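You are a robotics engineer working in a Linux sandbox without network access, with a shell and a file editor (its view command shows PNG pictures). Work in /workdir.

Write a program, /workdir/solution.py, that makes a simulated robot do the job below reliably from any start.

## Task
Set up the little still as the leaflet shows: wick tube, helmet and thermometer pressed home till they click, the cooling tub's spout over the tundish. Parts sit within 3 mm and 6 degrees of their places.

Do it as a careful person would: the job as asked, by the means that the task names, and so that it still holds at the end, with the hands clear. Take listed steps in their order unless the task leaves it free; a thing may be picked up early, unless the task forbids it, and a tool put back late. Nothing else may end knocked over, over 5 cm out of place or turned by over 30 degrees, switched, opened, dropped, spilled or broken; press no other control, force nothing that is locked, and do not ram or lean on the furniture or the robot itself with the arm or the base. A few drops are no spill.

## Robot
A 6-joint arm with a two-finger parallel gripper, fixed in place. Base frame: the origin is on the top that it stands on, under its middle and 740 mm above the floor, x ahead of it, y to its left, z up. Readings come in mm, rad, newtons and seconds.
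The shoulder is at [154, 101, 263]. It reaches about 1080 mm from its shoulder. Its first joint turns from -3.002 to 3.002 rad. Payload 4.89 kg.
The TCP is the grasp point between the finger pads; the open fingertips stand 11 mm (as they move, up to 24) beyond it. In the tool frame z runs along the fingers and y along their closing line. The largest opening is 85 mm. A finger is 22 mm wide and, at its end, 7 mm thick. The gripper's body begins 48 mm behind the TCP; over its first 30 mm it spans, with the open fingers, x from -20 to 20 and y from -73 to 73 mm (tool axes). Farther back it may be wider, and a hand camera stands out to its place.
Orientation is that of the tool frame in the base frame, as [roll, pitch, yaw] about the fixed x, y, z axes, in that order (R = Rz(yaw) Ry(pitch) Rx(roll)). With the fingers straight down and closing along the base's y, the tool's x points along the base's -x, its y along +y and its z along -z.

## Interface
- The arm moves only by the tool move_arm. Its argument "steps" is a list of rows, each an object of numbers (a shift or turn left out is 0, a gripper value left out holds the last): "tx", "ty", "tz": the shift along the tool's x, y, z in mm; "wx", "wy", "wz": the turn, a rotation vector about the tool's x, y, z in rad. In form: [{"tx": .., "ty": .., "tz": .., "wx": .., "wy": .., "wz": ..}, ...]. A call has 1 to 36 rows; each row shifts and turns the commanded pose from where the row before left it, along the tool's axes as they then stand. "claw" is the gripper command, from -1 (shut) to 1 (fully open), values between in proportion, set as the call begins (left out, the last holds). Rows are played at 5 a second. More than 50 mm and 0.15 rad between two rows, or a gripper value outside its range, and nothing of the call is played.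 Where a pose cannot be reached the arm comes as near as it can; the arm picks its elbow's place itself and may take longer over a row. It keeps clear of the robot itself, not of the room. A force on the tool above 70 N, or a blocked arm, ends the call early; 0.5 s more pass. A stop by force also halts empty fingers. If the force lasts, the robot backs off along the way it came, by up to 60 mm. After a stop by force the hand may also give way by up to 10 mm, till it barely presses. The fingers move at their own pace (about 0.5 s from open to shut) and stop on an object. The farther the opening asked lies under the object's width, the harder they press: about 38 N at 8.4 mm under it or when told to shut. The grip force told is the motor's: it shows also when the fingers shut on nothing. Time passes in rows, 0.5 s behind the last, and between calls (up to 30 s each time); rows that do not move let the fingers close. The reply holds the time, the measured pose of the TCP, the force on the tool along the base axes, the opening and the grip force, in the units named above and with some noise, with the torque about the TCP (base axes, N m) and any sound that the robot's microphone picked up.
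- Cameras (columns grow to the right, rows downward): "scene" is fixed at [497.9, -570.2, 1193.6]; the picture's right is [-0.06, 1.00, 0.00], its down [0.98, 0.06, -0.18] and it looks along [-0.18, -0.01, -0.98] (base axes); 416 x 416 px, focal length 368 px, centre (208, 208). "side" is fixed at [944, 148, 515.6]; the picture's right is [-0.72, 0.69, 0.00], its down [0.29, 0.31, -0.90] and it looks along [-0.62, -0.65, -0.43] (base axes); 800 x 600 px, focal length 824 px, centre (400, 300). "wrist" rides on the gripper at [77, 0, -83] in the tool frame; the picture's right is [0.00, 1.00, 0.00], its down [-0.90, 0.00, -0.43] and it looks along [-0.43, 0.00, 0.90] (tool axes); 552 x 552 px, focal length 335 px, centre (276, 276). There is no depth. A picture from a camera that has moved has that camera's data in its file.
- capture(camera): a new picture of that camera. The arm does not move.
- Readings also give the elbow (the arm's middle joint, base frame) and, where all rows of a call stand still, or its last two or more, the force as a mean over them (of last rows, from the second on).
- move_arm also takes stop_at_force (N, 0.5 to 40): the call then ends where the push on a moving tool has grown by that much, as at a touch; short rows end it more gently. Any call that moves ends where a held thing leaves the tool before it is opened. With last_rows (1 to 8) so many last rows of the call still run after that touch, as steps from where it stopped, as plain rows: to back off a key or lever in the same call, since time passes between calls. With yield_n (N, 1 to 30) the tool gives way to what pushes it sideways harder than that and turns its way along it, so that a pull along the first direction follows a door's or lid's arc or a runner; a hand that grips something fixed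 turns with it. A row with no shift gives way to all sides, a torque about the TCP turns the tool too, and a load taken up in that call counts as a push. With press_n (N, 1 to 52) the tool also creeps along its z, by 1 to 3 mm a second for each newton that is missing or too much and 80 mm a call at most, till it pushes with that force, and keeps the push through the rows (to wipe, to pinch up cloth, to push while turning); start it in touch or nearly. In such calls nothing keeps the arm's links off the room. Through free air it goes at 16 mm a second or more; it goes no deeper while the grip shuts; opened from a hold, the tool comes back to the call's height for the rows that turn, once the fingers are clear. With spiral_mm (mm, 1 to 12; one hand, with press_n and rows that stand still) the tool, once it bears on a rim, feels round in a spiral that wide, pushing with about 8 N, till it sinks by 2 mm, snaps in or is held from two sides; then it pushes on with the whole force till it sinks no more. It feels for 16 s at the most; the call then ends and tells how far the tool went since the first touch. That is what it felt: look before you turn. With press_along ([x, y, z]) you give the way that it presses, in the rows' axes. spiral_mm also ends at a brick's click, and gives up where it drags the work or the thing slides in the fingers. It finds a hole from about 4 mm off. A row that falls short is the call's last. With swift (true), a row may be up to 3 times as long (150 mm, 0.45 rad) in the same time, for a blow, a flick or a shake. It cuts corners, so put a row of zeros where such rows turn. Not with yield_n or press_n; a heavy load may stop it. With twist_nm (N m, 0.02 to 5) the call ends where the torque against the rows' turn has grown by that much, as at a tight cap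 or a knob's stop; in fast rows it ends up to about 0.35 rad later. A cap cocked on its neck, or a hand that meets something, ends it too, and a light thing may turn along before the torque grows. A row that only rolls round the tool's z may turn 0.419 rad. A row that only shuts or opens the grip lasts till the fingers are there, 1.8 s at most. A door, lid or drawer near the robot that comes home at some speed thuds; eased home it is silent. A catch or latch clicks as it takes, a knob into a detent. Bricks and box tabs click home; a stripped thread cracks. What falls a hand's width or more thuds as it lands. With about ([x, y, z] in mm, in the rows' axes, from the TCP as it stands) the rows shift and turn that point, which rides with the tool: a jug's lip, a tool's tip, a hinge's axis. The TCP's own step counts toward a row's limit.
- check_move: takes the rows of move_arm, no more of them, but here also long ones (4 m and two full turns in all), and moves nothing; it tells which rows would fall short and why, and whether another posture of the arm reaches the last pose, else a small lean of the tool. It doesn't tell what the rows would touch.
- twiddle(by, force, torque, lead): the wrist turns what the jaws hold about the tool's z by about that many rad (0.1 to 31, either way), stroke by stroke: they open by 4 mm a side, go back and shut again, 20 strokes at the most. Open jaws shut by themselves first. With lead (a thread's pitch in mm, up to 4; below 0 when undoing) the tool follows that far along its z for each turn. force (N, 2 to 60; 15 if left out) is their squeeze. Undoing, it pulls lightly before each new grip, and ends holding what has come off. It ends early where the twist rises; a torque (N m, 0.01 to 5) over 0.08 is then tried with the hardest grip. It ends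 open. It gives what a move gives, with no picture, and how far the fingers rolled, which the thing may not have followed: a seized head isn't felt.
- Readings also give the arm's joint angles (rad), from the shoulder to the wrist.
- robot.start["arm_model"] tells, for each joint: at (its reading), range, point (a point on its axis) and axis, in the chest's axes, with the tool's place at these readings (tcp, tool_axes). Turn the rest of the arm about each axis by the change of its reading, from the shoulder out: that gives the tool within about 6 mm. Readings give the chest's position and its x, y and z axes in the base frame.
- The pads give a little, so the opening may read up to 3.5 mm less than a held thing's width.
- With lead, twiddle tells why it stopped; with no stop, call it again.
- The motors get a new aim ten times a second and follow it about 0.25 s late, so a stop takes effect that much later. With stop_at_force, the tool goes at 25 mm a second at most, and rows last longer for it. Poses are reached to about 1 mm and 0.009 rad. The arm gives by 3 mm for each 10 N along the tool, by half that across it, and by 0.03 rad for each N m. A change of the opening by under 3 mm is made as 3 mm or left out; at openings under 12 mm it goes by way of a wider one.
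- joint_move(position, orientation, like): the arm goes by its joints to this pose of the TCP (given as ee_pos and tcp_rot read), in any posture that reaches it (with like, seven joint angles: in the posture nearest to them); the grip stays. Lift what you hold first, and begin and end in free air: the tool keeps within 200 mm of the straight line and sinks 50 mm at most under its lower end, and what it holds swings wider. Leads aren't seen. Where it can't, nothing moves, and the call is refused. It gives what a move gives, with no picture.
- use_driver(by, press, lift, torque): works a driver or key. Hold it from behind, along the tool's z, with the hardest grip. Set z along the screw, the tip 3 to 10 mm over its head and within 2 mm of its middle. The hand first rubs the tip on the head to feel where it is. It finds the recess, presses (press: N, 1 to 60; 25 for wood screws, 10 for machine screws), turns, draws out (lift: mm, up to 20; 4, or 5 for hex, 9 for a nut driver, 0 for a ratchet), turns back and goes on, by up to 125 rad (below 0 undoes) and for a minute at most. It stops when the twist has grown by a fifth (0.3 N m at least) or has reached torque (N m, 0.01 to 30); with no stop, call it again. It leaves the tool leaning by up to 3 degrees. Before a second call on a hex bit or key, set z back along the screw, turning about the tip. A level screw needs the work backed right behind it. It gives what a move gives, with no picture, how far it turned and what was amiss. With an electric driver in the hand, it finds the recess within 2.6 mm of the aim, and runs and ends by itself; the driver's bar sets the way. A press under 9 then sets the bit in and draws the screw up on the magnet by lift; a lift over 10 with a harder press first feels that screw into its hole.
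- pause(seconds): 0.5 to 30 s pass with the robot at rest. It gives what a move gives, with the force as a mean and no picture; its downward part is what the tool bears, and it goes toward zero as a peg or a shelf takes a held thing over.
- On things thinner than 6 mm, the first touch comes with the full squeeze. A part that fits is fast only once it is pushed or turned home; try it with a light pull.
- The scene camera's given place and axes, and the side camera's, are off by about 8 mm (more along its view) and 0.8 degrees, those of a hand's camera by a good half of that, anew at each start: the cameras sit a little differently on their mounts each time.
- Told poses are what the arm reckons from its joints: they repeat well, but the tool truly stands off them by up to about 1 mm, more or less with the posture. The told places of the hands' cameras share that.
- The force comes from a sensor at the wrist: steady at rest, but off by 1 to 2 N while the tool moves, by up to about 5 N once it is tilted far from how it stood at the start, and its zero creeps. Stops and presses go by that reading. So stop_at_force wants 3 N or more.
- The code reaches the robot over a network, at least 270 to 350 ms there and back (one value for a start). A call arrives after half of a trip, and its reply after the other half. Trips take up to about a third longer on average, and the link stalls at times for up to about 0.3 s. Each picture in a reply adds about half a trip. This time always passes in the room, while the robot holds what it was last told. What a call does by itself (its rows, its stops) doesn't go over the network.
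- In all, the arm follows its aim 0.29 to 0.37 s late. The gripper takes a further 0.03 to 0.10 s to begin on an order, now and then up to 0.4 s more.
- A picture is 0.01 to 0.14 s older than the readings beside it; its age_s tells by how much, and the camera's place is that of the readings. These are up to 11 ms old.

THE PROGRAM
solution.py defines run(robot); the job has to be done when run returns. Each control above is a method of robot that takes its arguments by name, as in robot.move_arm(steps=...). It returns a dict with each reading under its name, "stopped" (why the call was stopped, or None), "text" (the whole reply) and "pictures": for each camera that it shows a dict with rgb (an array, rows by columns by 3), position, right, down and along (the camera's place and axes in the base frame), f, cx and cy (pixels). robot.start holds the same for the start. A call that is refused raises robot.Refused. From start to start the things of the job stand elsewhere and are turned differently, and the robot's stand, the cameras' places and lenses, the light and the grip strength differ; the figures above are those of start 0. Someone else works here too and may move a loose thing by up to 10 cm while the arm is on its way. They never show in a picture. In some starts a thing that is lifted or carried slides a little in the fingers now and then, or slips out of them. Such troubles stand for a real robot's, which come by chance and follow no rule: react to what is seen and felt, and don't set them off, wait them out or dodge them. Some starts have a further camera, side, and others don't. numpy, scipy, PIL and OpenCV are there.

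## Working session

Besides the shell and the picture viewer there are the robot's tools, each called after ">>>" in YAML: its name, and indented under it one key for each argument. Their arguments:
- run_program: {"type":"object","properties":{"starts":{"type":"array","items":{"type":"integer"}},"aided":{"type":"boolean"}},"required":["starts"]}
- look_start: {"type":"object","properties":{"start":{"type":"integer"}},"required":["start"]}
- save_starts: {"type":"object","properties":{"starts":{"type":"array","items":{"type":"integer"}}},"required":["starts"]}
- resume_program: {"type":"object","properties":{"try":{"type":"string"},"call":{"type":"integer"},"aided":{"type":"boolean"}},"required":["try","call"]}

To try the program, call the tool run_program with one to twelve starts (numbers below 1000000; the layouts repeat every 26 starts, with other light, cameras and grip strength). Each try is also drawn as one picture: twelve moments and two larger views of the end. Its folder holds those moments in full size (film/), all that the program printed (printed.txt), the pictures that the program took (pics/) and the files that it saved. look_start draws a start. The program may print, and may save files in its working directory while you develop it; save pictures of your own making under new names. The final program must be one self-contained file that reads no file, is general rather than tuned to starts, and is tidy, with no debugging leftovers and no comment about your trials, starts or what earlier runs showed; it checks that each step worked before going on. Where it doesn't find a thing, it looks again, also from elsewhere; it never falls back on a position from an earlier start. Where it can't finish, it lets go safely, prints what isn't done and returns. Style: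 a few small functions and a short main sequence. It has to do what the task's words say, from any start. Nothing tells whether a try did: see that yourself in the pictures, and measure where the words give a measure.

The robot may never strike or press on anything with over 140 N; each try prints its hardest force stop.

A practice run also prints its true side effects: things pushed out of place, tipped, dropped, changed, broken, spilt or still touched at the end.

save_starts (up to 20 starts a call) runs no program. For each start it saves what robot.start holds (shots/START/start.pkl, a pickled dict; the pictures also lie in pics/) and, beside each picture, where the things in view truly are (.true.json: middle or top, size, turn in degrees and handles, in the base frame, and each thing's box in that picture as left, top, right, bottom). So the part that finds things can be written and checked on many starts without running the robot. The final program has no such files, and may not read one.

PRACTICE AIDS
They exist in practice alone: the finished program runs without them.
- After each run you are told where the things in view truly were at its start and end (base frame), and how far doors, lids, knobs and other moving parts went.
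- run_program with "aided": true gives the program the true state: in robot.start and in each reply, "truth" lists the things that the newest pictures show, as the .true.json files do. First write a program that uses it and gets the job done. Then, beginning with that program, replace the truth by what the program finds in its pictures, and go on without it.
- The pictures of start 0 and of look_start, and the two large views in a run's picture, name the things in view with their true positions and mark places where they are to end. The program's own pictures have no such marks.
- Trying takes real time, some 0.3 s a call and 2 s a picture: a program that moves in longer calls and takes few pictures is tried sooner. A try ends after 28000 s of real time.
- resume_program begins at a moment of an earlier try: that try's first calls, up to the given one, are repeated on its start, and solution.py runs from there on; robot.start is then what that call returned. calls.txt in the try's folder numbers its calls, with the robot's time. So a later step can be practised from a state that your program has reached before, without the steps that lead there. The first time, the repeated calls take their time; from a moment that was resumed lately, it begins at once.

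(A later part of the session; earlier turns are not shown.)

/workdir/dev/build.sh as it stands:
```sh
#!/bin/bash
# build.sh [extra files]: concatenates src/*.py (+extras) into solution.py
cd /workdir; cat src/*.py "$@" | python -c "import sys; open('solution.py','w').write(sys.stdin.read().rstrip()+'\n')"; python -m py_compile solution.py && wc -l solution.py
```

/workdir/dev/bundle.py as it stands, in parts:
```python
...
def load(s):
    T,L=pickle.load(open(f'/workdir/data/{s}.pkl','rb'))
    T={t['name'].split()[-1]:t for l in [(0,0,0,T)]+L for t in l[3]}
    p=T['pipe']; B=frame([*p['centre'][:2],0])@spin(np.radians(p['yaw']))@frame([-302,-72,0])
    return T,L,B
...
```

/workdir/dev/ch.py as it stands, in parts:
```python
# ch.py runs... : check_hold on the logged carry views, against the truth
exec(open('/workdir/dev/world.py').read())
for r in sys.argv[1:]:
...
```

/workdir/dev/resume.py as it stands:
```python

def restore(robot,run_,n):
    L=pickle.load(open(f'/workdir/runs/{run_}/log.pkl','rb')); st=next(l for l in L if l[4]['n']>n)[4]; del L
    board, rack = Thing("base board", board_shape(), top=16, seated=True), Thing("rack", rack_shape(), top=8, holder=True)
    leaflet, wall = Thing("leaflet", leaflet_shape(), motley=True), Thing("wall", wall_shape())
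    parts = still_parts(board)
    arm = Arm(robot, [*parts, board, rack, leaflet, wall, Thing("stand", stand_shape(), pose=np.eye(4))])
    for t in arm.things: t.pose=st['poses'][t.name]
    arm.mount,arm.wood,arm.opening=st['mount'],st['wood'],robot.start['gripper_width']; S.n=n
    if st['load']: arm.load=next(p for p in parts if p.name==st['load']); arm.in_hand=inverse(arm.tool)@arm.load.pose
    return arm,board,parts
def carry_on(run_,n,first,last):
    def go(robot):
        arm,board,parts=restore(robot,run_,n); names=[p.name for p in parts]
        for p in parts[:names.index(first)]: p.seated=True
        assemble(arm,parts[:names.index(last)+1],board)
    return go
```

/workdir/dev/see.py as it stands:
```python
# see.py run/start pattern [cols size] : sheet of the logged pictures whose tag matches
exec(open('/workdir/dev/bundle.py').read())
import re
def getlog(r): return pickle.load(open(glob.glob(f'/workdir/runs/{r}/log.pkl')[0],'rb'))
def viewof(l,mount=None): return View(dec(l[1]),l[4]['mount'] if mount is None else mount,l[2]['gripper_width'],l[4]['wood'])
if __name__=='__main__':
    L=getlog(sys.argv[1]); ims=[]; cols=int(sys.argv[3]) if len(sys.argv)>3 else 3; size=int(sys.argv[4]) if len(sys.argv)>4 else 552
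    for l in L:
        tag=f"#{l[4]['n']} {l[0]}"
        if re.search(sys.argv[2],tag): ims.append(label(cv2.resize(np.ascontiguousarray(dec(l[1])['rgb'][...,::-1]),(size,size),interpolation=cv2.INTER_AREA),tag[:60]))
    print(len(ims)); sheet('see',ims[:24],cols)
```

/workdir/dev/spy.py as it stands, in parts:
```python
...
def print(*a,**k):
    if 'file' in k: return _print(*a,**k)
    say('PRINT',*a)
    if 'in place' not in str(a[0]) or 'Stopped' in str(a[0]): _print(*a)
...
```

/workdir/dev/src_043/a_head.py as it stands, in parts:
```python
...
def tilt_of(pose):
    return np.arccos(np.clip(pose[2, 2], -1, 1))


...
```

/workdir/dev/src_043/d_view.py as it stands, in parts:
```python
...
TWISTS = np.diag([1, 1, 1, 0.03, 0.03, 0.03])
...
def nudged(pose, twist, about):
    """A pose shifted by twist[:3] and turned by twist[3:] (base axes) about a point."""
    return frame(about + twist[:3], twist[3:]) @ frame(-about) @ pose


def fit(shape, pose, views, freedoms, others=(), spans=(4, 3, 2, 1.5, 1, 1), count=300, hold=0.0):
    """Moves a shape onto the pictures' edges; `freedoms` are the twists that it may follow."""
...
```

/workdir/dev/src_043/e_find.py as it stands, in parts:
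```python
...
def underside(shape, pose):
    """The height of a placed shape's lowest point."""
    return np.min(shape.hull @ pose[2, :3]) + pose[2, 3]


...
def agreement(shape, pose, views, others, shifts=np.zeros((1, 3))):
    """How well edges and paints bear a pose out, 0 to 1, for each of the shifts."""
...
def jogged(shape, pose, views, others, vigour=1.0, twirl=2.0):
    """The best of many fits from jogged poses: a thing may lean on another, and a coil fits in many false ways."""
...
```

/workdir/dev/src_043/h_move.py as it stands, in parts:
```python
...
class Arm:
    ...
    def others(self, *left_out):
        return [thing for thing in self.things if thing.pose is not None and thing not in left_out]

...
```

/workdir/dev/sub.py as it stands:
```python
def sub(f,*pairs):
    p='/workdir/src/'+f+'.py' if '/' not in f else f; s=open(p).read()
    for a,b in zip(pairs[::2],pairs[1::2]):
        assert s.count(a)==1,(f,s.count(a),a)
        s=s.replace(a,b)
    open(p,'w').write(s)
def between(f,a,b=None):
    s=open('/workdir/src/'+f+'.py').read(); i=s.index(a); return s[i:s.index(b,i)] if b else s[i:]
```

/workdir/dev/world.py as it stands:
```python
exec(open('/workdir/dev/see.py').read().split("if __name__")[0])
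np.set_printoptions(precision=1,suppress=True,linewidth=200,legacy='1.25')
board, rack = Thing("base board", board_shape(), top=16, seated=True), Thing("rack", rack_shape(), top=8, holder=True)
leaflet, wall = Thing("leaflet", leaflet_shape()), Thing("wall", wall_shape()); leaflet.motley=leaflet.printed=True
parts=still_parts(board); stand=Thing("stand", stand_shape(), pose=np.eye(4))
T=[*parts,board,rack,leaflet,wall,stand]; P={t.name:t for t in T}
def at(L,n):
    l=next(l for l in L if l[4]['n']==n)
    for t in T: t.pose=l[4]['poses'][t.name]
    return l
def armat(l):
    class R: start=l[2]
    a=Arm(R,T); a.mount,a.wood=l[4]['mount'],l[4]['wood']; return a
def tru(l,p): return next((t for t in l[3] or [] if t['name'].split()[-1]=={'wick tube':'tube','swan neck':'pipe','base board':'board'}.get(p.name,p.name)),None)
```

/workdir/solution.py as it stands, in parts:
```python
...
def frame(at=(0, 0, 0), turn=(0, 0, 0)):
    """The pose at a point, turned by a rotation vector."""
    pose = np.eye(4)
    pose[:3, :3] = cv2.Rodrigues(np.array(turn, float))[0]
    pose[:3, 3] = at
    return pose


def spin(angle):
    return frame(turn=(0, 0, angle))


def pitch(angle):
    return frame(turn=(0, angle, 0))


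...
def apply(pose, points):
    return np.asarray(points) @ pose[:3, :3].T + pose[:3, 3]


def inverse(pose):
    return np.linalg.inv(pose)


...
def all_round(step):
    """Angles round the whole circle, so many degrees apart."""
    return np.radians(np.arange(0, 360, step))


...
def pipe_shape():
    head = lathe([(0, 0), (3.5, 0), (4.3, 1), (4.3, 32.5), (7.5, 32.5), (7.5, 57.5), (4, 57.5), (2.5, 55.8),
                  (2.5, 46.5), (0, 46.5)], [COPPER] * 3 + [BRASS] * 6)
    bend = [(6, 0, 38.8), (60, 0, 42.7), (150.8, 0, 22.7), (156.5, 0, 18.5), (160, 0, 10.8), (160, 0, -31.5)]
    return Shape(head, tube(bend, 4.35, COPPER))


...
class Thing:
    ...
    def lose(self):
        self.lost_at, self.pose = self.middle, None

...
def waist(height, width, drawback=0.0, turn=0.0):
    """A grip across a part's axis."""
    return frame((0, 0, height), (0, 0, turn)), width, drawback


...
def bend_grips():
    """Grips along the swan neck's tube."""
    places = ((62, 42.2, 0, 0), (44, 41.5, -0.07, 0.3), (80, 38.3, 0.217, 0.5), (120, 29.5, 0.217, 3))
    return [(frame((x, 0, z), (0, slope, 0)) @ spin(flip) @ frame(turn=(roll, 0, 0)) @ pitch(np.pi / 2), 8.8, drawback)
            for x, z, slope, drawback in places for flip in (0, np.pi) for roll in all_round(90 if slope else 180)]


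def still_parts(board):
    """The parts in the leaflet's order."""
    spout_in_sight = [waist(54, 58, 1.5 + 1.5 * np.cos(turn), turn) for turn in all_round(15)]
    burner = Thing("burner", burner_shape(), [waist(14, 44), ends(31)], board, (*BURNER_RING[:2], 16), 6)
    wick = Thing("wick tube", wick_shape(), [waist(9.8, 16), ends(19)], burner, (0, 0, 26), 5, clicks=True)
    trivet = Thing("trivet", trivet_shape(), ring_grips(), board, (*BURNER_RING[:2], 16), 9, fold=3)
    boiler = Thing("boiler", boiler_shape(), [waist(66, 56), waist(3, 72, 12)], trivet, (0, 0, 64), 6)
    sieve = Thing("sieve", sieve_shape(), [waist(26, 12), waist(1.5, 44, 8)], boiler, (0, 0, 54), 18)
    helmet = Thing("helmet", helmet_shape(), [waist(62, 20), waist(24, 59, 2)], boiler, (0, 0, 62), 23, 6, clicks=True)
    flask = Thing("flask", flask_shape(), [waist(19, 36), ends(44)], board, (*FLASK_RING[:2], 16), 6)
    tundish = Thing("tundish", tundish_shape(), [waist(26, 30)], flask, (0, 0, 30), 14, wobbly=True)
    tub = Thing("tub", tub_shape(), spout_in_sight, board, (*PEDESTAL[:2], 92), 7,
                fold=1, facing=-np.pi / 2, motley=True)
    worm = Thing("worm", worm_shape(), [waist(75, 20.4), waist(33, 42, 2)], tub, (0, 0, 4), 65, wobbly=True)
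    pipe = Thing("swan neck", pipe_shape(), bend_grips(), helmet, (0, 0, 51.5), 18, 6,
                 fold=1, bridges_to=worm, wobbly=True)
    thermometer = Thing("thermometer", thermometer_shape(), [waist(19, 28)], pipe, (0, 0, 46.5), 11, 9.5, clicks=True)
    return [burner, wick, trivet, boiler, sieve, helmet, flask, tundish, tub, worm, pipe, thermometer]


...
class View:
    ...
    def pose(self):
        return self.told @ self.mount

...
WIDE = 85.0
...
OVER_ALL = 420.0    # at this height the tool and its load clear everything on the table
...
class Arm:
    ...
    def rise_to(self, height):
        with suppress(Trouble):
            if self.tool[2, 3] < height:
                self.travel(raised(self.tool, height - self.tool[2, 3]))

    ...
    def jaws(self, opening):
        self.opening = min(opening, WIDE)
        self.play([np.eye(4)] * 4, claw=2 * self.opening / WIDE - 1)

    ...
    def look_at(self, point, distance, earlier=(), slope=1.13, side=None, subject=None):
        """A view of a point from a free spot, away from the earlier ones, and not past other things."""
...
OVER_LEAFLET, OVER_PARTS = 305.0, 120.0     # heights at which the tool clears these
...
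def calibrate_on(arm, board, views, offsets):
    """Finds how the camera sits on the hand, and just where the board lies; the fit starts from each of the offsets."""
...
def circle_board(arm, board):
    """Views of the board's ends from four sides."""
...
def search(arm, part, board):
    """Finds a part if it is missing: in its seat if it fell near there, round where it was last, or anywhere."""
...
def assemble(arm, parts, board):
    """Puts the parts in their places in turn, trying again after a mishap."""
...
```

View /workdir/view/see.png

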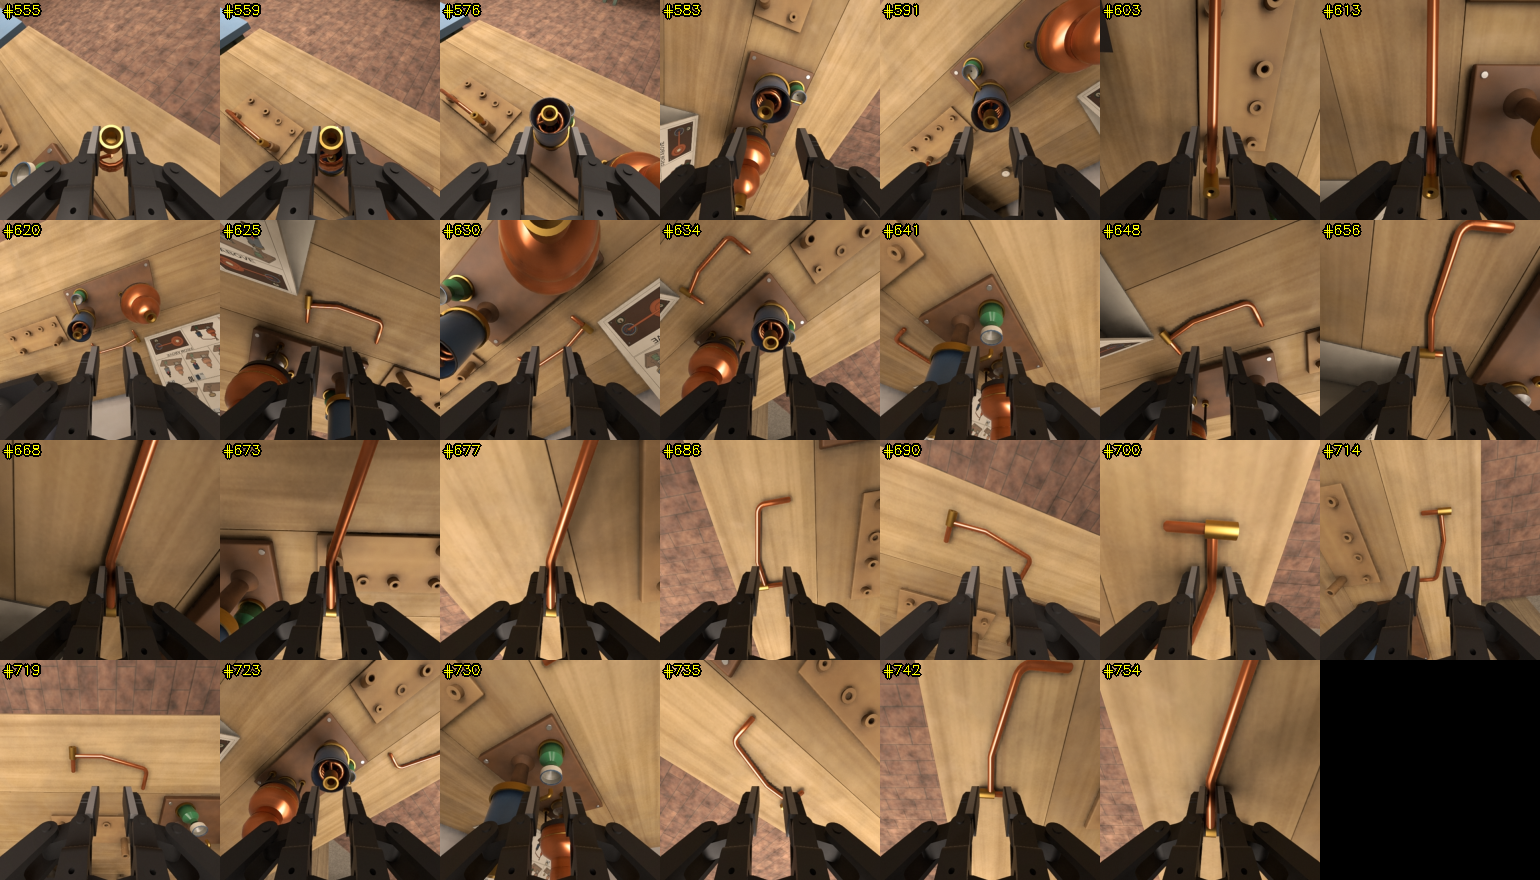

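```bash
cd /workdir && python - <<'E'
exec(open('/workdir/dev/sub.py').read())
sub('c_parts','''    return [(frame((x, 0, z), (0, slope, 0)) @ spin(flip) @ frame(turn=(roll, 0, 0)) @ pitch(np.pi / 2), 8.8, drawback)
            for x, z, slope, drawback in places for flip in (0, np.pi) for roll in all_round(90 if slope else 180)]
''','''    return [(frame((x, 0, z), (0, slope, 0)) @ spin(flip) @ frame(turn=(roll, 0, 0)) @ pitch(np.pi / 2), 8.8, drawback)
            for x, z, slope, drawback in places for flip in (0, np.pi) for roll in all_round(90 if slope else 180)]


def head_grips():
    """Grips on the swan neck's head, closing along its span: these can stand it up from lying flat."""
    return [waist(height, 15, 5, turn) for height in (51.5, 53.5) for turn in (-np.pi / 2, np.pi / 2)]
''','pipe_shape(), bend_grips(), helmet','pipe_shape(), bend_grips() + head_grips(), helmet')
E
sed -n 612,620p runs/045_start4002/calls.txt
cat > /tmp/x.py <<'E'
def _run(robot):
    L=pickle.load(open('/workdir/runs/042_start2000/log.pkl','rb')); n=next(l for l in L if l[0].startswith('swan neck:take'))[4]['n']; del L
    arm,board,parts=restore(robot,'042_start2000',n-1); S.n=0; arm.load=None
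    P={p.name:p for p in parts}; pipe=P['swan neck']
    for p in parts[:-2]: p.seated=True
    pipe.lose(); pipe.lost_at=apply(board.pose,(0,150,0)); P['thermometer'].pose=None
    arm.jaws(WIDE); arm.rise_to(320); arm.floor=OVER_PARTS; old=board.pose; arm.mount=np.eye(4); arm.wood=None
    views=[arm.look_at(board.pose[:3,3],500,slope=1.5)]; arm.wood=views[0].wood; views+=circle_board(arm,board)
    calibrate_on(arm,board,views,itertools.product((-9,0,9),repeat=3)); arm.floor=-np.inf
    for t in arm.things:
        if t.pose is not None and t is not board and t.name!='stand': t.pose=board.pose@inverse(old)@t.pose
    pickle.dump((arm.mount,arm.wood,{t.name:t.pose for t in arm.things}),open('/workdir/dev/state4002.pkl','wb'))
    P['thermometer'].lost_at=np.array([34.,-327,0]); search(arm,P['thermometer'],board)
    assemble(arm,parts,board); arm.rise_to(OVER_ALL)
E
dev/build.sh dev/spy.py dev/resume.py /tmp/x.py
```

```text
612 1658.3 s move_arm
613 1659.7 s move_arm
614 1661.6 s move_arm
615 1661.9 s capture
616 1663.7 s move_arm
617 1686.5 s move_arm
618 1686.8 s capture
619 1695.9 s move_arm
620 1696.3 s capture
2427 solution.py
```

>>> resume_program:
  try: "045_start4002"
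  call: 619
  aided: true

```text
start 4002: the program ran to its end; ended at 3643 s after 474 calls; force stops 0; side effects: none; picture: runs/046_start4002/film.png
truly, at the start (base frame, mm): spirit burner middle [432.0, -631.0, 16.0], turned -136.0 degrees; iron trivet middle [236.0, -978.0, 35.0], turned -7.0 degrees; copper boiler middle [301.0, -803.0, 36.0], turned -154.0 degrees; mash sieve middle [485.0, -529.0, 16.0], turned 135.0 degrees; sample flask middle [412.0, -384.0, 22.0], turned -107.0 degrees; enamel tundish middle [44.0, -469.0, 16.0], turned -129.0 degrees; cooling tub middle [461.0, -198.0, 34.0], turned 41.0 degrees; copper worm middle [374.0, -247.0, 20.0], turned 77.0 degrees; swan neck pipe middle [229.0, -251.0, 53.0], turned 90.0 degrees; brass wick tube middle [187.0, -677.0, 10.0], turned -178.0 degrees; copper helmet middle [455.0, -900.0, 35.0], turned -162.0 degrees; still thermometer middle [34.0, -327.0, 12.0], turned 72.0 degrees; leaflet middle [39.0, -839.0, 133.0], turned 92.0 degrees
truly, at the end (base frame, mm): spirit burner middle [290.0, -631.0, 32.0], turned -151.0 degrees; iron trivet middle [289.0, -630.0, 51.0], turned 90.0 degrees; copper boiler middle [290.0, -630.0, 116.0], turned -154.0 degrees; mash sieve middle [291.0, -630.0, 149.0], turned 120.0 degrees; sample flask middle [349.0, -470.0, 38.0], turned -106.0 degrees; enamel tundish middle [349.0, -470.0, 62.0], turned -117.0 degrees; cooling tub middle [306.0, -471.0, 126.0], turned 90.0 degrees; copper worm middle [289.0, -471.0, 138.0], turned 141.0 degrees; swan neck pipe middle [71.0, -485.0, 6.0], turned -173.0 degrees; brass wick tube middle [290.0, -631.0, 52.0], turned 166.0 degrees; copper helmet middle [290.0, -630.0, 177.0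], turned 60.0 degrees; still thermometer middle [34.0, -327.0, 12.0], turned 72.0 degrees
swan neck: it is not where it was
swan neck: it is not where it was
swan neck: it does not get through
swan neck: it slipped out of the fingers
CRASH Trouble('the swan neck could not be put in place')
```

```bash
cd /workdir; grep -vE "identify|lose_moved|misfit tund|recheck" runs/046_start4002/trace.txt | cut -c1-150 | head -90
```

```text
#1    MOVE :jaws<_run ['claw'] wrist_force: [1.4, 0.0, -1.3] | gripper_width: 85.2 | heard: thud
#4    TRUTH MOVED pipe [190.0, -305.0, 84.0] [198.0, -326.0, 38.0] 42
#19   calibrate_on 0.37 [-2.3  0.1  3.4] [ 0.   0.  -0.5] 13s
#28   jogged 0.29 -> 0.40 tilt 0 -> 1 at [ 212.6 -340.1   42.7]
#28   jogged 0.29 -> 0.40 tilt 0 -> 1 at [ 212.6 -340.1   42.7]
#28   jogged 0.29 -> 0.40 tilt 0 -> 1 at [ 212.6 -340.1   42.7]
#35   jogged 0.33 -> 0.33 tilt 23 -> 23 at [ 201.6 -335.7   27.4]
#35   find_nearby thermometer err [-0.4 -0.8  0. ] tilt 0.0/0 70s
#35   search thermometer err [-0.4 -0.8  0. ] tilt 0.0/0 70s
#42   jogged 0.32 -> 0.32 tilt 23 -> 23 at [ 200.9 -335.9   27.5]
#42   study swan neck err [  2.9  -9.9 -10.5] tilt 22.7/42 12s
#42 == swan neck 1893.4 try 0 err [  2.9  -9.9 -10.5] tilt 22.7/42
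#42   plan_move cost 6.0 w 8.8 lift 32 lean 21/12 at [ 205.8 -348.9   64.1]
#48   locate TROUBLE it is not where it was
#48   take TROUBLE it is not where it was
#48 PRINT swan neck: it is not where it was
#49   let_go 
#55   find_nearby swan neck err [  2.9  -9.9 -10.5] tilt 22.7/42
#61   misfit worm 0.62 score 0.32 crown [-1.4 -0.4  0.1] err [0.4 1.3 0.2] tilt 2.5/0
#77   jogged 0.27 -> 0.34 tilt 23 -> 25 at [ 202.5 -327.9   25.3]
#77   study swan neck err [  4.5  -1.9 -12.7] tilt 24.9/42 12s
#77 == swan neck 1999.8 try 1 err [  4.5  -1.9 -12.7] tilt 24.9/42
#77   plan_move cost 9.0 w 15 lift 35 lean 13/15 at [ 289.3 -309.3   64.6] 11s
#81   locate TROUBLE it is not where it was
#81   take TROUBLE it is not where it was
#81 PRINT swan neck: it is not where it was
#82   let_go 
#89   find_nearby swan neck err [  4.5  -1.9 -12.7] tilt 24.9/42
#95   misfit worm 0.62 score 0.32 crown [-1.4 -0.4  0.2] err [0.4 1.3 0.2] tilt 2.5/0
#110   jogged 0.36 -> 0.36 tilt 25 -> 25 at [ 201.8 -327.7   25.4]
#110   study swan neck err [  3.8  -1.7 -12.6] tilt 25.4/42 11s
#110 == swan neck 2125.4 try 2 err [  3.8  -1.7 -12.6] tilt 25.4/42
#110   plan_move cost 12.6 w 8.8 lift 35 lean 28/27 at [ 167.3 -355.6   59.8] 13s
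#115   locate 0.29 moved [ 1.3 -0.3  0. ] err [  4.8  -1.7 -12.6] tilt 25.4/42
#121   locate 0.37 moved [ 2.3 -0.4  0.1] err [  6.9  -1.8 -12.6] tilt 25.5/42
#125   locate 0.15 moved [0. 0. 0.] err [  6.9  -1.8 -13.6] tilt 25.5/44
#126   take width 8.9 F [ 1.7 -0.9 -3.2]
#128   held_pose (transit) 0.10->0.49 d 171.2 a 89.0 err [  1.4 -19.1  45.5] tilt 61.0/37
#128   carry False calls 2 12s
#131    MOVE swan neck:carry<hover<put<move_home<_run ['stop_at_force'] wrist_force: [2.6, -1.8, -2.3] | gripper_width: 8.9 | stopped in row 11: the f
#132    TRUTH MOVED trivet [290.0, -630.0, 51.0] [300.0, -630.0, 57.0] 17
#132    TRUTH MOVED boiler [290.0, -630.0, 116.0] [320.0, -630.0, 118.0] 17
#132    TRUTH MOVED sieve [290.0, -630.0, 149.0] [331.0, -630.0, 150.0] 17
#132    TRUTH MOVED helmet [290.0, -630.0, 177.0] [338.0, -630.0, 177.0] 17
#132   carry TROUBLE it does not get through
#132   put TROUBLE it does not get through
#132 PRINT swan neck: it does not get through
#133    MOVE swan neck:carry<set_down<let_go<_run ['stop_at_force'] wrist_force: [2.4, -0.6, -3.3] | gripper_width: 8.9 | stopped in row 2: the force 
#134    TRUTH MOVED trivet [300.0, -630.0, 57.0] [295.0, -630.0, 55.0] 11
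#134    TRUTH MOVED boiler [320.0, -630.0, 118.0] [308.0, -630.0, 119.0] 11
#134    TRUTH MOVED sieve [331.0, -630.0, 150.0] [316.0, -630.0, 151.0] 11
#134    TRUTH MOVED helmet [338.0, -630.0, 177.0] [320.0, -630.0, 179.0] 11
#134   carry TROUBLE it does not get through
#134   set_down TROUBLE it does not get through
#137   let_go 
#141    TRUTH MOVED trivet [295.0, -630.0, 55.0] [289.0, -630.0, 51.0] 0
#141    TRUTH MOVED boiler [308.0, -630.0, 119.0] [290.0, -630.0, 116.0] 0
#141    TRUTH MOVED sieve [316.0, -630.0, 151.0] [291.0, -630.0, 149.0] 0
#141    TRUTH MOVED pipe [227.0, -577.0, 128.0] [195.0, -550.0, 15.0] 90
#141    TRUTH MOVED helmet [320.0, -630.0, 179.0] [290.0, -630.0, 177.0] 0
#147   find_nearby swan neck err [ 0.5 -1.3 -9. ] tilt 90.4/90 9s
#153   misfit worm 0.69 score 0.42 crown [-1.5 -0.3  0.1] err [-1.7 -0.   0.1] tilt 0.9/0
#169   jogged 0.62 -> 0.62 tilt 91 -> 91 at [ 195. -552.    6.]
#169   study swan neck err [ 0. -2. -9.] tilt 90.5/90 10s
#169 == swan neck 2319.0 try 3 err [ 0. -2. -9.] tilt 90.5/90
#169   plan_move None
#169   plan_regrip None
#176   push_free  64s
#185   jogged 0.03 -> 0.14 tilt 0 -> 6 at [ 292.5 -552.2  194.3] 9s
#185   find_in_seat swan neck none 10s
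#192   find_nearby swan neck err [ 0.9  0.3 -7.9] tilt 89.8/90 10s
#192   search swan neck err [ 0.9  0.3 -7.9] tilt 89.8/90 20s
#201   jogged 0.61 -> 0.78 tilt 89 -> 90 at [ 168.  -569.3   13.4]
#201   study swan neck err [ 0.  -0.3 -0.6] tilt 89.6/90 31s
#201 == swan neck 2458.4 try 4 err [ 0.  -0.3 -0.6] tilt 89.6/90
#201   plan_regrip None
#209   push_free  51s
#218   jogged 0.07 -> 0.22 tilt 0 -> 12 at [ 291.7 -537.9  208.6] 10s
#218   find_in_seat swan neck none 11s
#225   jogged 0.56 -> 0.74 tilt 90 -> 93 at [ 173.2 -531.6   14.6]
#225   find_nearby swan neck err [0.2 0.4 0.6] tilt 92.8/90 9s
#225   search swan neck err [0.2 0.4 0.6] tilt 92.8/90 20s
#232   jogged 0.77 -> 0.77 tilt 92 -> 92 at [ 173.5 -532.1   14.5]
#232   study swan neck err [ 0.5 -0.1  0.5] tilt 91.9/90 33s
#232 == swan neck 2595.6 try 5 err [ 0.5 -0.1  0.5] tilt 91.9/90
#232   plan_move None 17s
#232   plan_regrip None
#239   push_free  72s
#248   jogged 0.03 -> 0.17 tilt 0 -> 18 at [ 287.2 -544.   209.8] 12s
#248   find_in_seat swan neck none 13s
```

```bash
cd /workdir && grep -vE "identify|lose_moved|misfit (tund|worm)|recheck|jogged|search|find_in_seat|find_nearby" runs/046_start4002/trace.txt | cut -c1-140 | awk '/^#232 ==/{f=1} f' | head -60; export OMP_NUM_THREADS=1; python dev/see.py 046_start4002 '#(38|40|42|48|125|128|165|167|169|199|201|230|232|262|264|29[0-9]|32[0-9]|35[0-9]) ' 6 260
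```

```text
#232 == swan neck 2595.6 try 5 err [ 0.5 -0.1  0.5] tilt 91.9/90
#232   plan_move None 17s
#232   plan_regrip None
#239   push_free  72s
#264   study swan neck err [ 1.3  2.3 -7.9] tilt 89.4/90 29s
#264 == swan neck 2740.8 try 6 err [ 1.3  2.3 -7.9] tilt 89.4/90
#264   plan_move None
#264   plan_regrip None
#270   push_free  55s
#279   study swan neck err [ 0.1  1.9 -7.8] tilt 88.6/90 10s
#279 == swan neck 2811.8 try 7 err [ 0.1  1.9 -7.8] tilt 88.6/90
#279   plan_move None
#279   plan_regrip None
#287   push_free  57s
#311   study swan neck err [ 0.5 -0.3 -0.1] tilt 90.2/90 29s
#311 == swan neck 2947.6 try 8 err [ 0.5 -0.3 -0.1] tilt 90.2/90
#311   plan_move None 26s
#311   plan_regrip None
#318   push_free  118s
#338   study swan neck err [ 0.4 -0.2 -0.1] tilt 89.7/90 19s
#338 == swan neck 3053.9 try 9 err [ 0.4 -0.2 -0.1] tilt 89.7/90
#338   plan_regrip None
#346   push_free  52s
#364   study swan neck err [ 0.5 -0.2 -0.7] tilt 88.2/90 17s
#364 == swan neck 3165.2 try 10 err [ 0.5 -0.2 -0.7] tilt 88.2/90
#364   plan_move None
#364   plan_regrip None
#371   push_free  60s
#386   study swan neck err [ 0.4  0.4 -0.1] tilt 90.2/90 30s
#386 == swan neck 3276.7 try 11 err [ 0.4  0.4 -0.1] tilt 90.2/90
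#386   plan_move None
#386   plan_regrip None
#393   push_free  67s
#408   study swan neck err [0.9 0.1 0.1] tilt 89.9/90 25s
#408 == swan neck 3393.4 try 12 err [0.9 0.1 0.1] tilt 89.9/90
#408   plan_move None 16s
#408   plan_regrip None
#415   push_free  48s
#430   study swan neck err [ 0.2  0.1 -0.7] tilt 87.8/90 17s
#430 == swan neck 3497.3 try 13 err [ 0.2  0.1 -0.7] tilt 87.8/90
#430   plan_move cost 29.5 w 15 lift 17 lean 28/60 at [ 166.3 -514.3   28.6]
#436   locate 0.85 moved [-0.8  0.   0. ] err [-0.8  0.5 -0.7] tilt 87.8/90
#442   locate 0.78 moved [ 0.1 -0.2  0.4] err [-0.8  0.5 -0.5] tilt 88.1/90
#448   locate 0.83 moved [-1.2 -0.4  0. ] err [-0.2  0.5 -0.5] tilt 88.1/90
#449   take width 14.9 F [-1.2 -0.6 -3.6]
#450    MOVE swan neck:carry<hover<put<move_home<_run ['stop_at_force'] wrist_force: [0.4, -0.2, -2.2] | gripper_width: 0.0 | stopped in row
#450   carry TROUBLE it slipped out of the fingers
#450   put TROUBLE it slipped out of the fingers
#450 PRINT swan neck: it slipped out of the fingers
#452   let_go 
#454    TRUTH MOVED pipe [77.0, -485.0, 6.0] [71.0, -485.0, 6.0] 90
#474 Traceback (most recent call last):
  File "solution.py", line 2393, in run
    try: _run(S)
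         ~~~~^^^
  File "solution.py", line 2427, in _run
    assemble(arm,parts,board); arm.rise_to(OVER_ALL)
    ~~~~~~~~^^^^^^^^^^^^^^^^^
  File "solution.py", line 2269, in assemble
    raise Trouble(f"the {part.name} could not be put in place")
23
```

View /workdir/view/see.png

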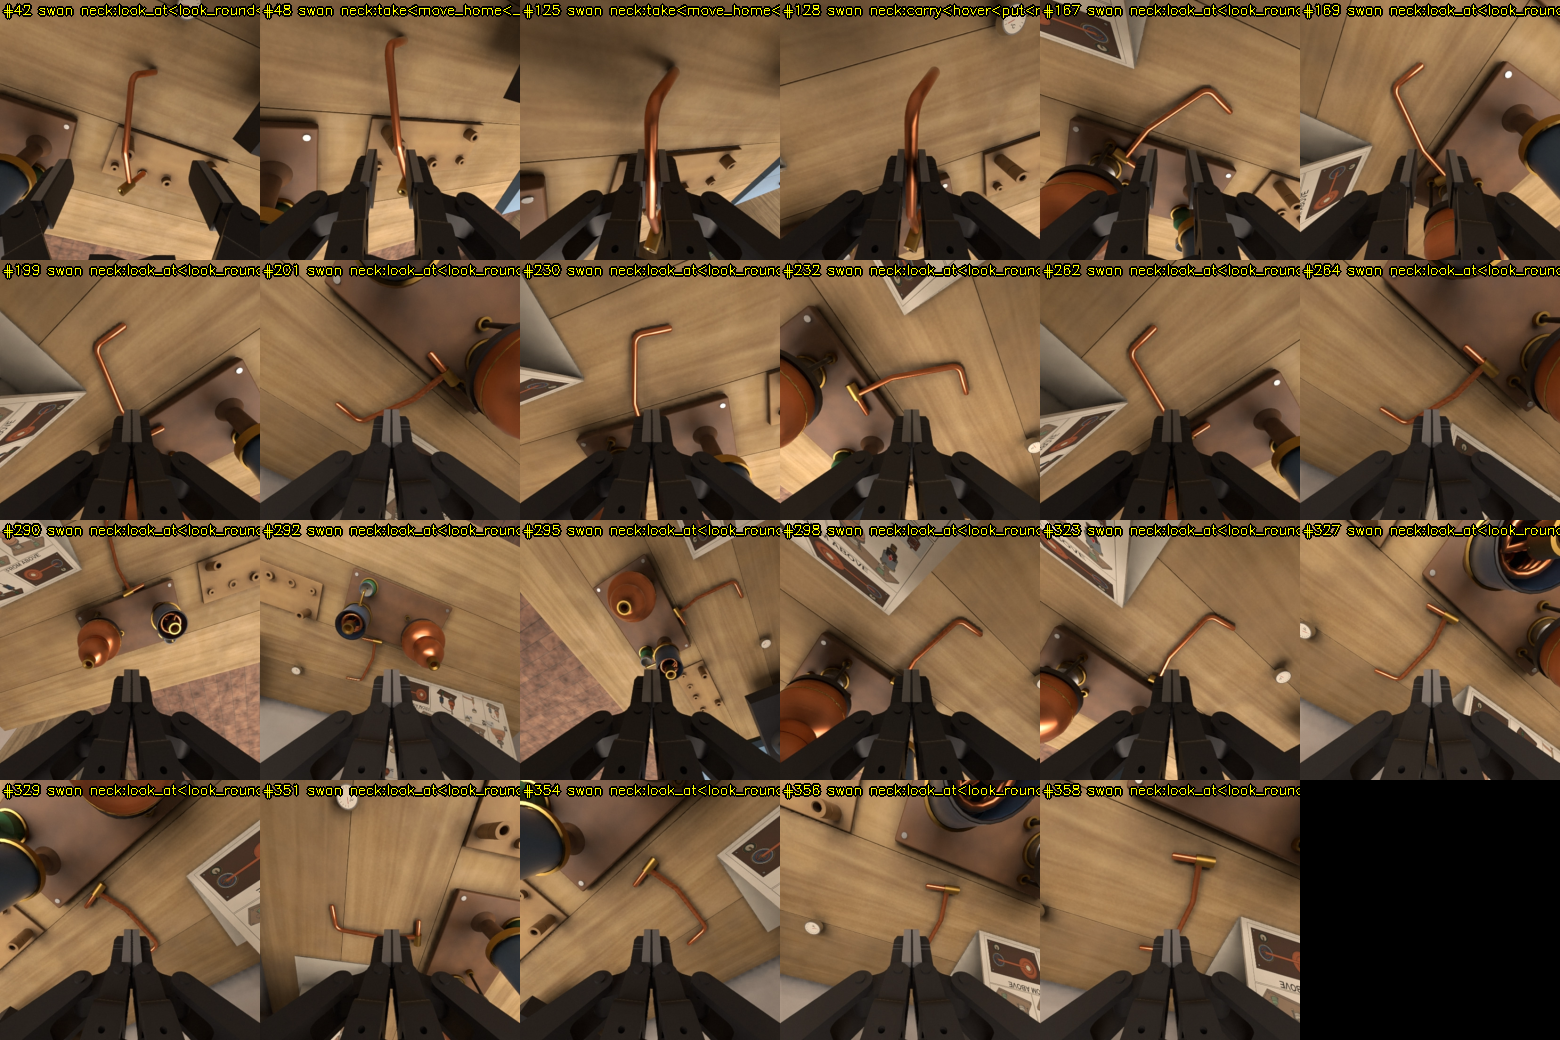

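```bash
cd /workdir
sed -n '/^def jogged/,/^def [a-i,k-z]/p' src/*.py; sed -n '/^def fit(/,/^def [a-e,g-z]/p' src/*.py; sed -n '/^def agreement/,/^def [b-z]/p' src/*.py; sed -n '/^def refined/,/^def [a-q,s-z]/p' src/*.py; sed -n '/^def rests/,/^def [a-q,s-z]/p' src/*.py; grep -n "^def \|^class " src/b_model.py src/d_view.py src/e_find.py | cut -c1-130
```

```text
def jogged(shape, pose, views, others, vigour=1.0, twirl=2.0):
    """The best of many fits from jogged poses: a thing may lean on another, and a coil fits in many false ways."""
    def merit(trial):
        return agreement(shape, trial, views, others)[0] + 0.02 * min(underside(shape, trial) + 1, 0)

    chance, best = np.random.default_rng(0), merit(pose) + 0.05
    for size in np.linspace(vigour, 0.3, int(80 * vigour)):
        twist = size * chance.normal(size=6) * np.repeat((2, 5 / shape.reach), 3)
        trial = nudged(pose @ spin(chance.choice((0, twirl)) * chance.normal()), twist, apply(pose, shape.middle))
        trial = fit(shape, trial, views, TWISTS, others, (4, 3, 2, 1.5, 1), 250, (3, 3, 10, 1, 1, 1))
        score = merit(trial)
        if score > best:
            pose, best = trial, score
    return pose


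def collides(shape, pose, things):
def fit(shape, pose, views, freedoms, others=(), spans=(4, 3, 2, 1.5, 1, 1), count=300, hold=0.0):
    """Moves a shape onto the pictures' edges; `freedoms` are the twists that it may follow."""
    gone = np.zeros(len(freedoms))
    for span in spans:
        about, pairs = apply(pose, shape.middle), edge_pairs(shape, pose, views, others, count, span)
        if not pairs:
            break

        def misses(step):
            move = nudged(np.eye(4), step @ freedoms, about)
            return np.concatenate([np.sum((view.project(apply(move, points)) - targets) * normals, axis=1)
                                   for view, points, normals, targets, _ in pairs])

        step = robust_step(misses, np.concatenate([pair[4] for pair in pairs]), span / 2, np.asarray(hold), gone)
        pose, gone = nudged(pose, step @ freedoms, about), gone + step
    return pose


# ---------------------------------------------------------------- finding things

def grid(half_length, half_width, step):
def agreement(shape, pose, views, others, shifts=np.zeros((1, 3))):
    """How well edges and paints bear a pose out, 0 to 1, for each of the shifts."""
    edges, paints = [np.zeros((len(shifts), 12))], [np.zeros((len(shifts), 4))]
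    for view in views:
        points, normals = view.outline(shape, pose, others, 120)
        if len(points):
            edges.append(edge_match(view.soft_edges, view.project(points + shifts[:, None]), normals))
        points, expected = view.patches(shape, pose, others, 100)
        if len(points):
            shown = lenient(sample(view.paints, view.project(points + shifts[:, None])))
            paints.append(shown[:, np.arange(len(points)), expected])
    return np.hstack(edges).mean(axis=1) * (0.3 + 0.7 * np.sqrt(np.hstack(paints).mean(axis=1)))


def calibrate(shape, pose, mount, views, spans):
def refined(shape, pose, views, others):
    """A closer fit; a tipped thing may also lean and roll, given pictures from two sides."""
    if tilt_of(pose) > 0.1 and len(views) > 1:
        return fit(shape, pose, views, TWISTS, others, count=500, hold=(3, 3, 20, 10, 10, 3))
    return fit(shape, pose, views, ON_TABLE, others, count=500, hold=3)


def jogged(shape, pose, views, others, vigour=1.0, twirl=2.0):
def rests(shape):
    """The ways in which a shape can lie on a level top, or very nearly; the upright one first."""
    found, tilts = [-UP], np.radians(np.arange(12, 193, 2))
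    for roll in all_round(360 if shape.round else 30):
        downs = apply(spin(roll), np.c_[np.sin(tilts), 0 * tilts, -np.cos(tilts)])
        heights = np.max((shape.hull - shape.centroid) @ downs.T, axis=0) + 0.1 * shape.reach * tilts
        for down in downs[3:-3][(heights == ndimage.minimum_filter1d(heights, 7))[3:-3]]:
            down = sag(shape, down, 0.04)[0]
            if sag(shape, down, 0.13)[1] < 1.4 and np.max(np.dot(found, down)) < 0.995:
                found.append(down)
    return [grounded(shape, down) for down in found]


def headings(shape, rest):
src/b_model.py:6:def resample(path, step):
src/b_model.py:14:def lathe(profile, paint, at=(0, 0, 0), step=0.8):
src/b_model.py:23:def tube(path, radius, paint, across=(0, 1, 0)):
src/b_model.py:33:def slab(length, width, height, paint, pose=np.eye(4), bevel=0.1, step=2.0):
src/b_model.py:43:def facets(grid, paint):
src/b_model.py:57:class Shape:
src/d_view.py:7:def packed(image, kind=np.uint8):
src/d_view.py:12:def sample(image, pixels):
src/d_view.py:30:def tones(rgb):
src/d_view.py:36:def wood_colour(rgb):
src/d_view.py:48:def paint_map(rgb, wood):
src/d_view.py:61:def lenient(paints):
src/d_view.py:66:def edge_field(rgb):
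src/d_view.py:77:def hidden(points, eye, things):
src/d_view.py:88:class View:
src/d_view.py:161:def edge_match(field, pixels, normals):
src/d_view.py:167:def edge_targets(view, points, normals, span):
src/d_view.py:181:def edge_pairs(shape, pose, views, others, count, span):
src/d_view.py:187:def robust_step(misses, weights, softness, hold, gone):
src/d_view.py:201:def nudged(pose, twist, about):
src/d_view.py:206:def fit(shape, pose, views, freedoms, others=(), spans=(4, 3, 2, 1.5, 1, 1), count=300, hold=0.0):
src/e_find.py:3:def grid(half_length, half_width, step):
src/e_find.py:9:def floor_under(points, supports):
src/e_find.py:18:def sag(shape, down, cone):
src/e_find.py:25:def underside(shape, pose):
src/e_find.py:30:def grounded(shape, down):
src/e_find.py:37:def rests(shape):
src/e_find.py:50:def headings(shape, rest):
src/e_find.py:58:def marks(shape, up):
src/e_find.py:67:class Clues:
src/e_find.py:116:def agreement(shape, pose, views, others, shifts=np.zeros((1, 3))):
src/e_find.py:130:def calibrate(shape, pose, mount, views, spans):
src/e_find.py:151:def best_views(views, point, count=5):
src/e_find.py:157:def turned(shape, pose, views, others, widest=np.pi):
src/e_find.py:168:def paint_gain(shape, pose, rival, views, others):
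src/e_find.py:179:def oriented(shape, pose, views, others):
src/e_find.py:191:def combed(shape, views, patch, half_sizes, turns):
src/e_find.py:201:def sightings(shape, clues, known, ways, spots):
src/e_find.py:214:def all_sightings(parts, clues, known, spots):
src/e_find.py:225:def refined(shape, pose, views, others):
src/e_find.py:232:def jogged(shape, pose, views, others, vigour=1.0, twirl=2.0):
src/e_find.py:248:def collides(shape, pose, things):
src/e_find.py:256:def share_out(hunches):
src/e_find.py:271:def identify(missing, views, patch, half_sizes, known, need, spots):
```

```bash
cd /workdir && export OMP_NUM_THREADS=1 OPENBLAS_NUM_THREADS=1; sed -n '/^def edge_targets/,/^def nudged/p' src/d_view.py | head -22; cat > /tmp/d1.py <<'E'
exec(open('/workdir/dev/world.py').read())
import time
L=getlog('046_start4002'); p=P['swan neck']
def jog2(shape,pose,views,others,vigour,seed,spans,N):
    def merit(trial): return agreement(shape, trial, views, others)[0] + 0.02 * min(underside(shape, trial) + 1, 0)
    chance,best=np.random.default_rng(seed),merit(pose)
    for size in np.linspace(vigour,0.3,N):
        twist = size * chance.normal(size=6) * np.repeat((2, 5 / shape.reach), 3)
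        twist[3:]+=pose[:3,0]*chance.choice((0,0.5))*chance.normal()
        trial = nudged(pose, twist, apply(pose, shape.middle))
        trial = fit(shape, trial, views, TWISTS, others, spans, 250, (3, 3, 3, 1, 1, 1))
        score = merit(trial)
        if score > best: pose,best=trial,score
    return pose
for n in map(int,sys.argv[1:]):
    k=next(i for i,l in enumerate(L) if l[4]['n']==n); V=[viewof(l) for l in L[k-2:k+1]]
    for t in T: t.pose=L[k+1][4]['poses'][t.name]
    o=armat(L[k]).others(p); tr=tru(L[k],p)
    for name,f in (('old3',lambda s:jogged(p.shape,p.pose,V,o,3,0)),('v3',lambda s:jog2(p.shape,p.pose,V,o,3,s,(4,3,2,1.5,1),150)),('v3 wide',lambda s:jog2(p.shape,p.pose,V,o,3,s,(8,6,4,3,2,1.5,1),110))):
      for s in range(1 if name=='old3' else 3):
        t0=time.time(); r=f(s); print(n,name,f'{agreement(p.shape,p.pose,V,o)[0]:.2f}->{agreement(p.shape,r,V,o)[0]:.2f}',apply(r,p.shape.middle)-tr['centre'],f"{np.degrees(tilt_of(r)):.0f}/{tr['tilt']} {time.time()-t0:.0f}s",flush=True)
E
python /tmp/d1.py 42 > /tmp/o1 & python /tmp/d1.py 77 110; wait; cat /tmp/o1
```

```text
def edge_targets(view, points, normals, span):
    """For each outline point, the best edge within `span` pixels across it, and its strength."""
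    offsets = np.linspace(-1.5, 1.5, 25) * span
    pixels = view.project(points)
    match = edge_match(view.edges, pixels + offsets[:, None, None] * normals, normals)
    peaks = (match[1:-1] >= match[:-2]) & (match[1:-1] >= match[2:])
    merit = peaks * match[1:-1] * np.exp(-0.5 * (offsets[1:-1, None] / span) ** 2)
    best, each = merit.argmax(0), np.arange(len(points))
    before, top, after = (match[best + k, each] for k in range(3))
    shift = np.clip(0.5 * (after - before) / (2 * top - before - after + 1e-6), -0.5, 0.5)
    offset = offsets[best + 1] + shift * (offsets[1] - offsets[0])
    return pixels + offset[:, None] * normals, np.clip(merit.max(0), 0, 0.7)


def edge_pairs(shape, pose, views, others, count, span):
    """For each view that shows a shape: (view, outline points, normals, edges found, their strengths)."""
    outlines = [(view, *view.outline(shape, pose, others, count)) for view in views]
    return [(*outline, *edge_targets(*outline, span)) for outline in outlines if len(outline[1]) > 8]


def robust_step(misses, weights, softness, hold, gone):
    """The parameters that minimise `misses(parameters)`, outliers weighted down.
77 old3 0.34->0.80 [-0.2  0.3  0.3] 42/42 8s
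77 v3 0.34->0.80 [-0.2  0.2  0.3] 41/42 4s
77 v3 0.34->0.36 [  6.1  -1.8 -12.4] 24/42 4s
77 v3 0.34->0.80 [-0.2  0.3  0.4] 42/42 4s
77 v3 wide 0.34->0.79 [-0.2  0.3  0.5] 42/42 4s
77 v3 wide 0.34->0.80 [-0.2  0.3  0.3] 42/42 4s
77 v3 wide 0.34->0.80 [-0.3  0.2  0.4] 42/42 5s
110 old3 0.36->0.60 [ 1.9 -5.9 -4.5] 24/42 8s
110 v3 0.36->0.86 [ 0.   0.3 -0. ] 42/42 6s
110 v3 0.36->0.44 [ 2.6 -2.3 -9.1] 27/42 6s
110 v3 0.36->0.63 [ 1.1 -5.6 -4.5] 25/42 6s
110 v3 wide 0.36->0.86 [ 0.1  0.3 -0.1] 42/42 6s
110 v3 wide 0.36->0.84 [0.  0.4 0.2] 42/42 5s
110 v3 wide 0.36->0.86 [ 0.1  0.3 -0.1] 42/42 4s
42 old3 0.33->0.33 [  2.9  -9.9 -10.5] 23/42 8s
42 v3 0.33->0.33 [  2.9  -9.9 -10.5] 23/42 4s
42 v3 0.33->0.82 [-0.1  0.5  0.7] 42/42 5s
42 v3 0.33->0.82 [-0.1  0.5  0.6] 42/42 4s
42 v3 wide 0.33->0.82 [-0.1  0.5  0.7] 42/42 4s
42 v3 wide 0.33->0.81 [-0.2  0.5  0.6] 42/42 6s
42 v3 wide 0.33->0.83 [-0.2  0.6  0.7] 42/42 8s
```

```bash
cd /workdir && export OMP_NUM_THREADS=1 OPENBLAS_NUM_THREADS=1; cat > /tmp/d1.py <<'E'
exec(open('/workdir/dev/world.py').read())
import time
L=getlog('046_start4002'); p=P['swan neck']
def jog2(shape,pose,views,others,vigour,twirl,seed):
    def merit(trial): return agreement(shape, trial, views, others)[0] + 0.02 * min(underside(shape, trial) + 1, 0)
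    chance,best=np.random.default_rng(seed),merit(pose)+0.05
    for size in np.linspace(vigour,0.3,int(80*vigour)):
        twist = size * chance.normal(size=6) * np.repeat((2, 5 / shape.reach), 3)
        trial = nudged(pose @ spin(chance.choice((0, twirl)) * chance.normal()), twist, apply(pose, shape.middle))
        trial = fit(shape, trial, views, TWISTS, others, np.geomspace(max(4,3*size),1,5+int(size)), 250, (3, 3, 10, 1, 1, 1))
        score = merit(trial)
        if score > best: pose,best=trial,score
    return pose
for n in map(int,sys.argv[1:]):
    k=next(i for i,l in enumerate(L) if l[4]['n']==n); V=[viewof(l) for l in L[k-2:k+1]]
    for t in T: t.pose=L[k+1][4]['poses'][t.name]
    o=armat(L[k]).others(p); tr=tru(L[k],p)
    for vig,tw in ((3,0.1),(4,0.1),(4,2)):
      t0=time.time(); print(n,vig,tw,[f'{agreement(p.shape,jog2(p.shape,p.pose,V,o,vig,tw,s),V,o)[0]:.2f}' for s in range(4)],f"{(time.time()-t0)/4:.0f}s",flush=True)
E
python /tmp/d1.py 42 > /tmp/o1 & python /tmp/d1.py 77 110; wait; cat /tmp/o1; grep -h "  jogged" -A1 runs/04[024]_*/trace.txt | grep -B1 " study " | grep jogged | awk '{print $5}' | sort -n | tr '\n' ' '
```

```text
77 3 0.1 ['0.80', '0.80', '0.80', '0.80'] 9s
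77 4 0.1 ['0.80', '0.80', '0.80', '0.80'] 15s
77 4 2 ['0.80', '0.80', '0.80', '0.80'] 18s
110 3 0.1 ['0.85', '0.55', '0.85', '0.85'] 10s
110 4 0.1 ['0.85', '0.64', '0.86', '0.86'] 15s
110 4 2 ['0.85', '0.36', '0.85', '0.85'] 14s
42 3 0.1 ['0.33', '0.33', '0.82', '0.33'] 9s
42 4 0.1 ['0.82', '0.82', '0.82', '0.82'] 17s
42 4 2 ['0.82', '0.75', '0.82', '0.33'] 22s
0.36 0.38 0.41 0.43 0.45 0.46 0.46 0.46 0.47 0.49 0.49 0.50 0.51 0.51 0.52 0.52 0.54 0.54 0.54 0.55 0.55 0.55 0.55 0.55 0.55 0.56 0.56 0.57 0.58 0.60 0.61 0.61 0.61 0.62 0.63 0.66 0.67 0.67 0.68 0.69 0.69 0.69 0.69 0.69 0.69 0.70 0.73 0.74 0.74 0.77 0.77 0.80 0.81 0.84 
```

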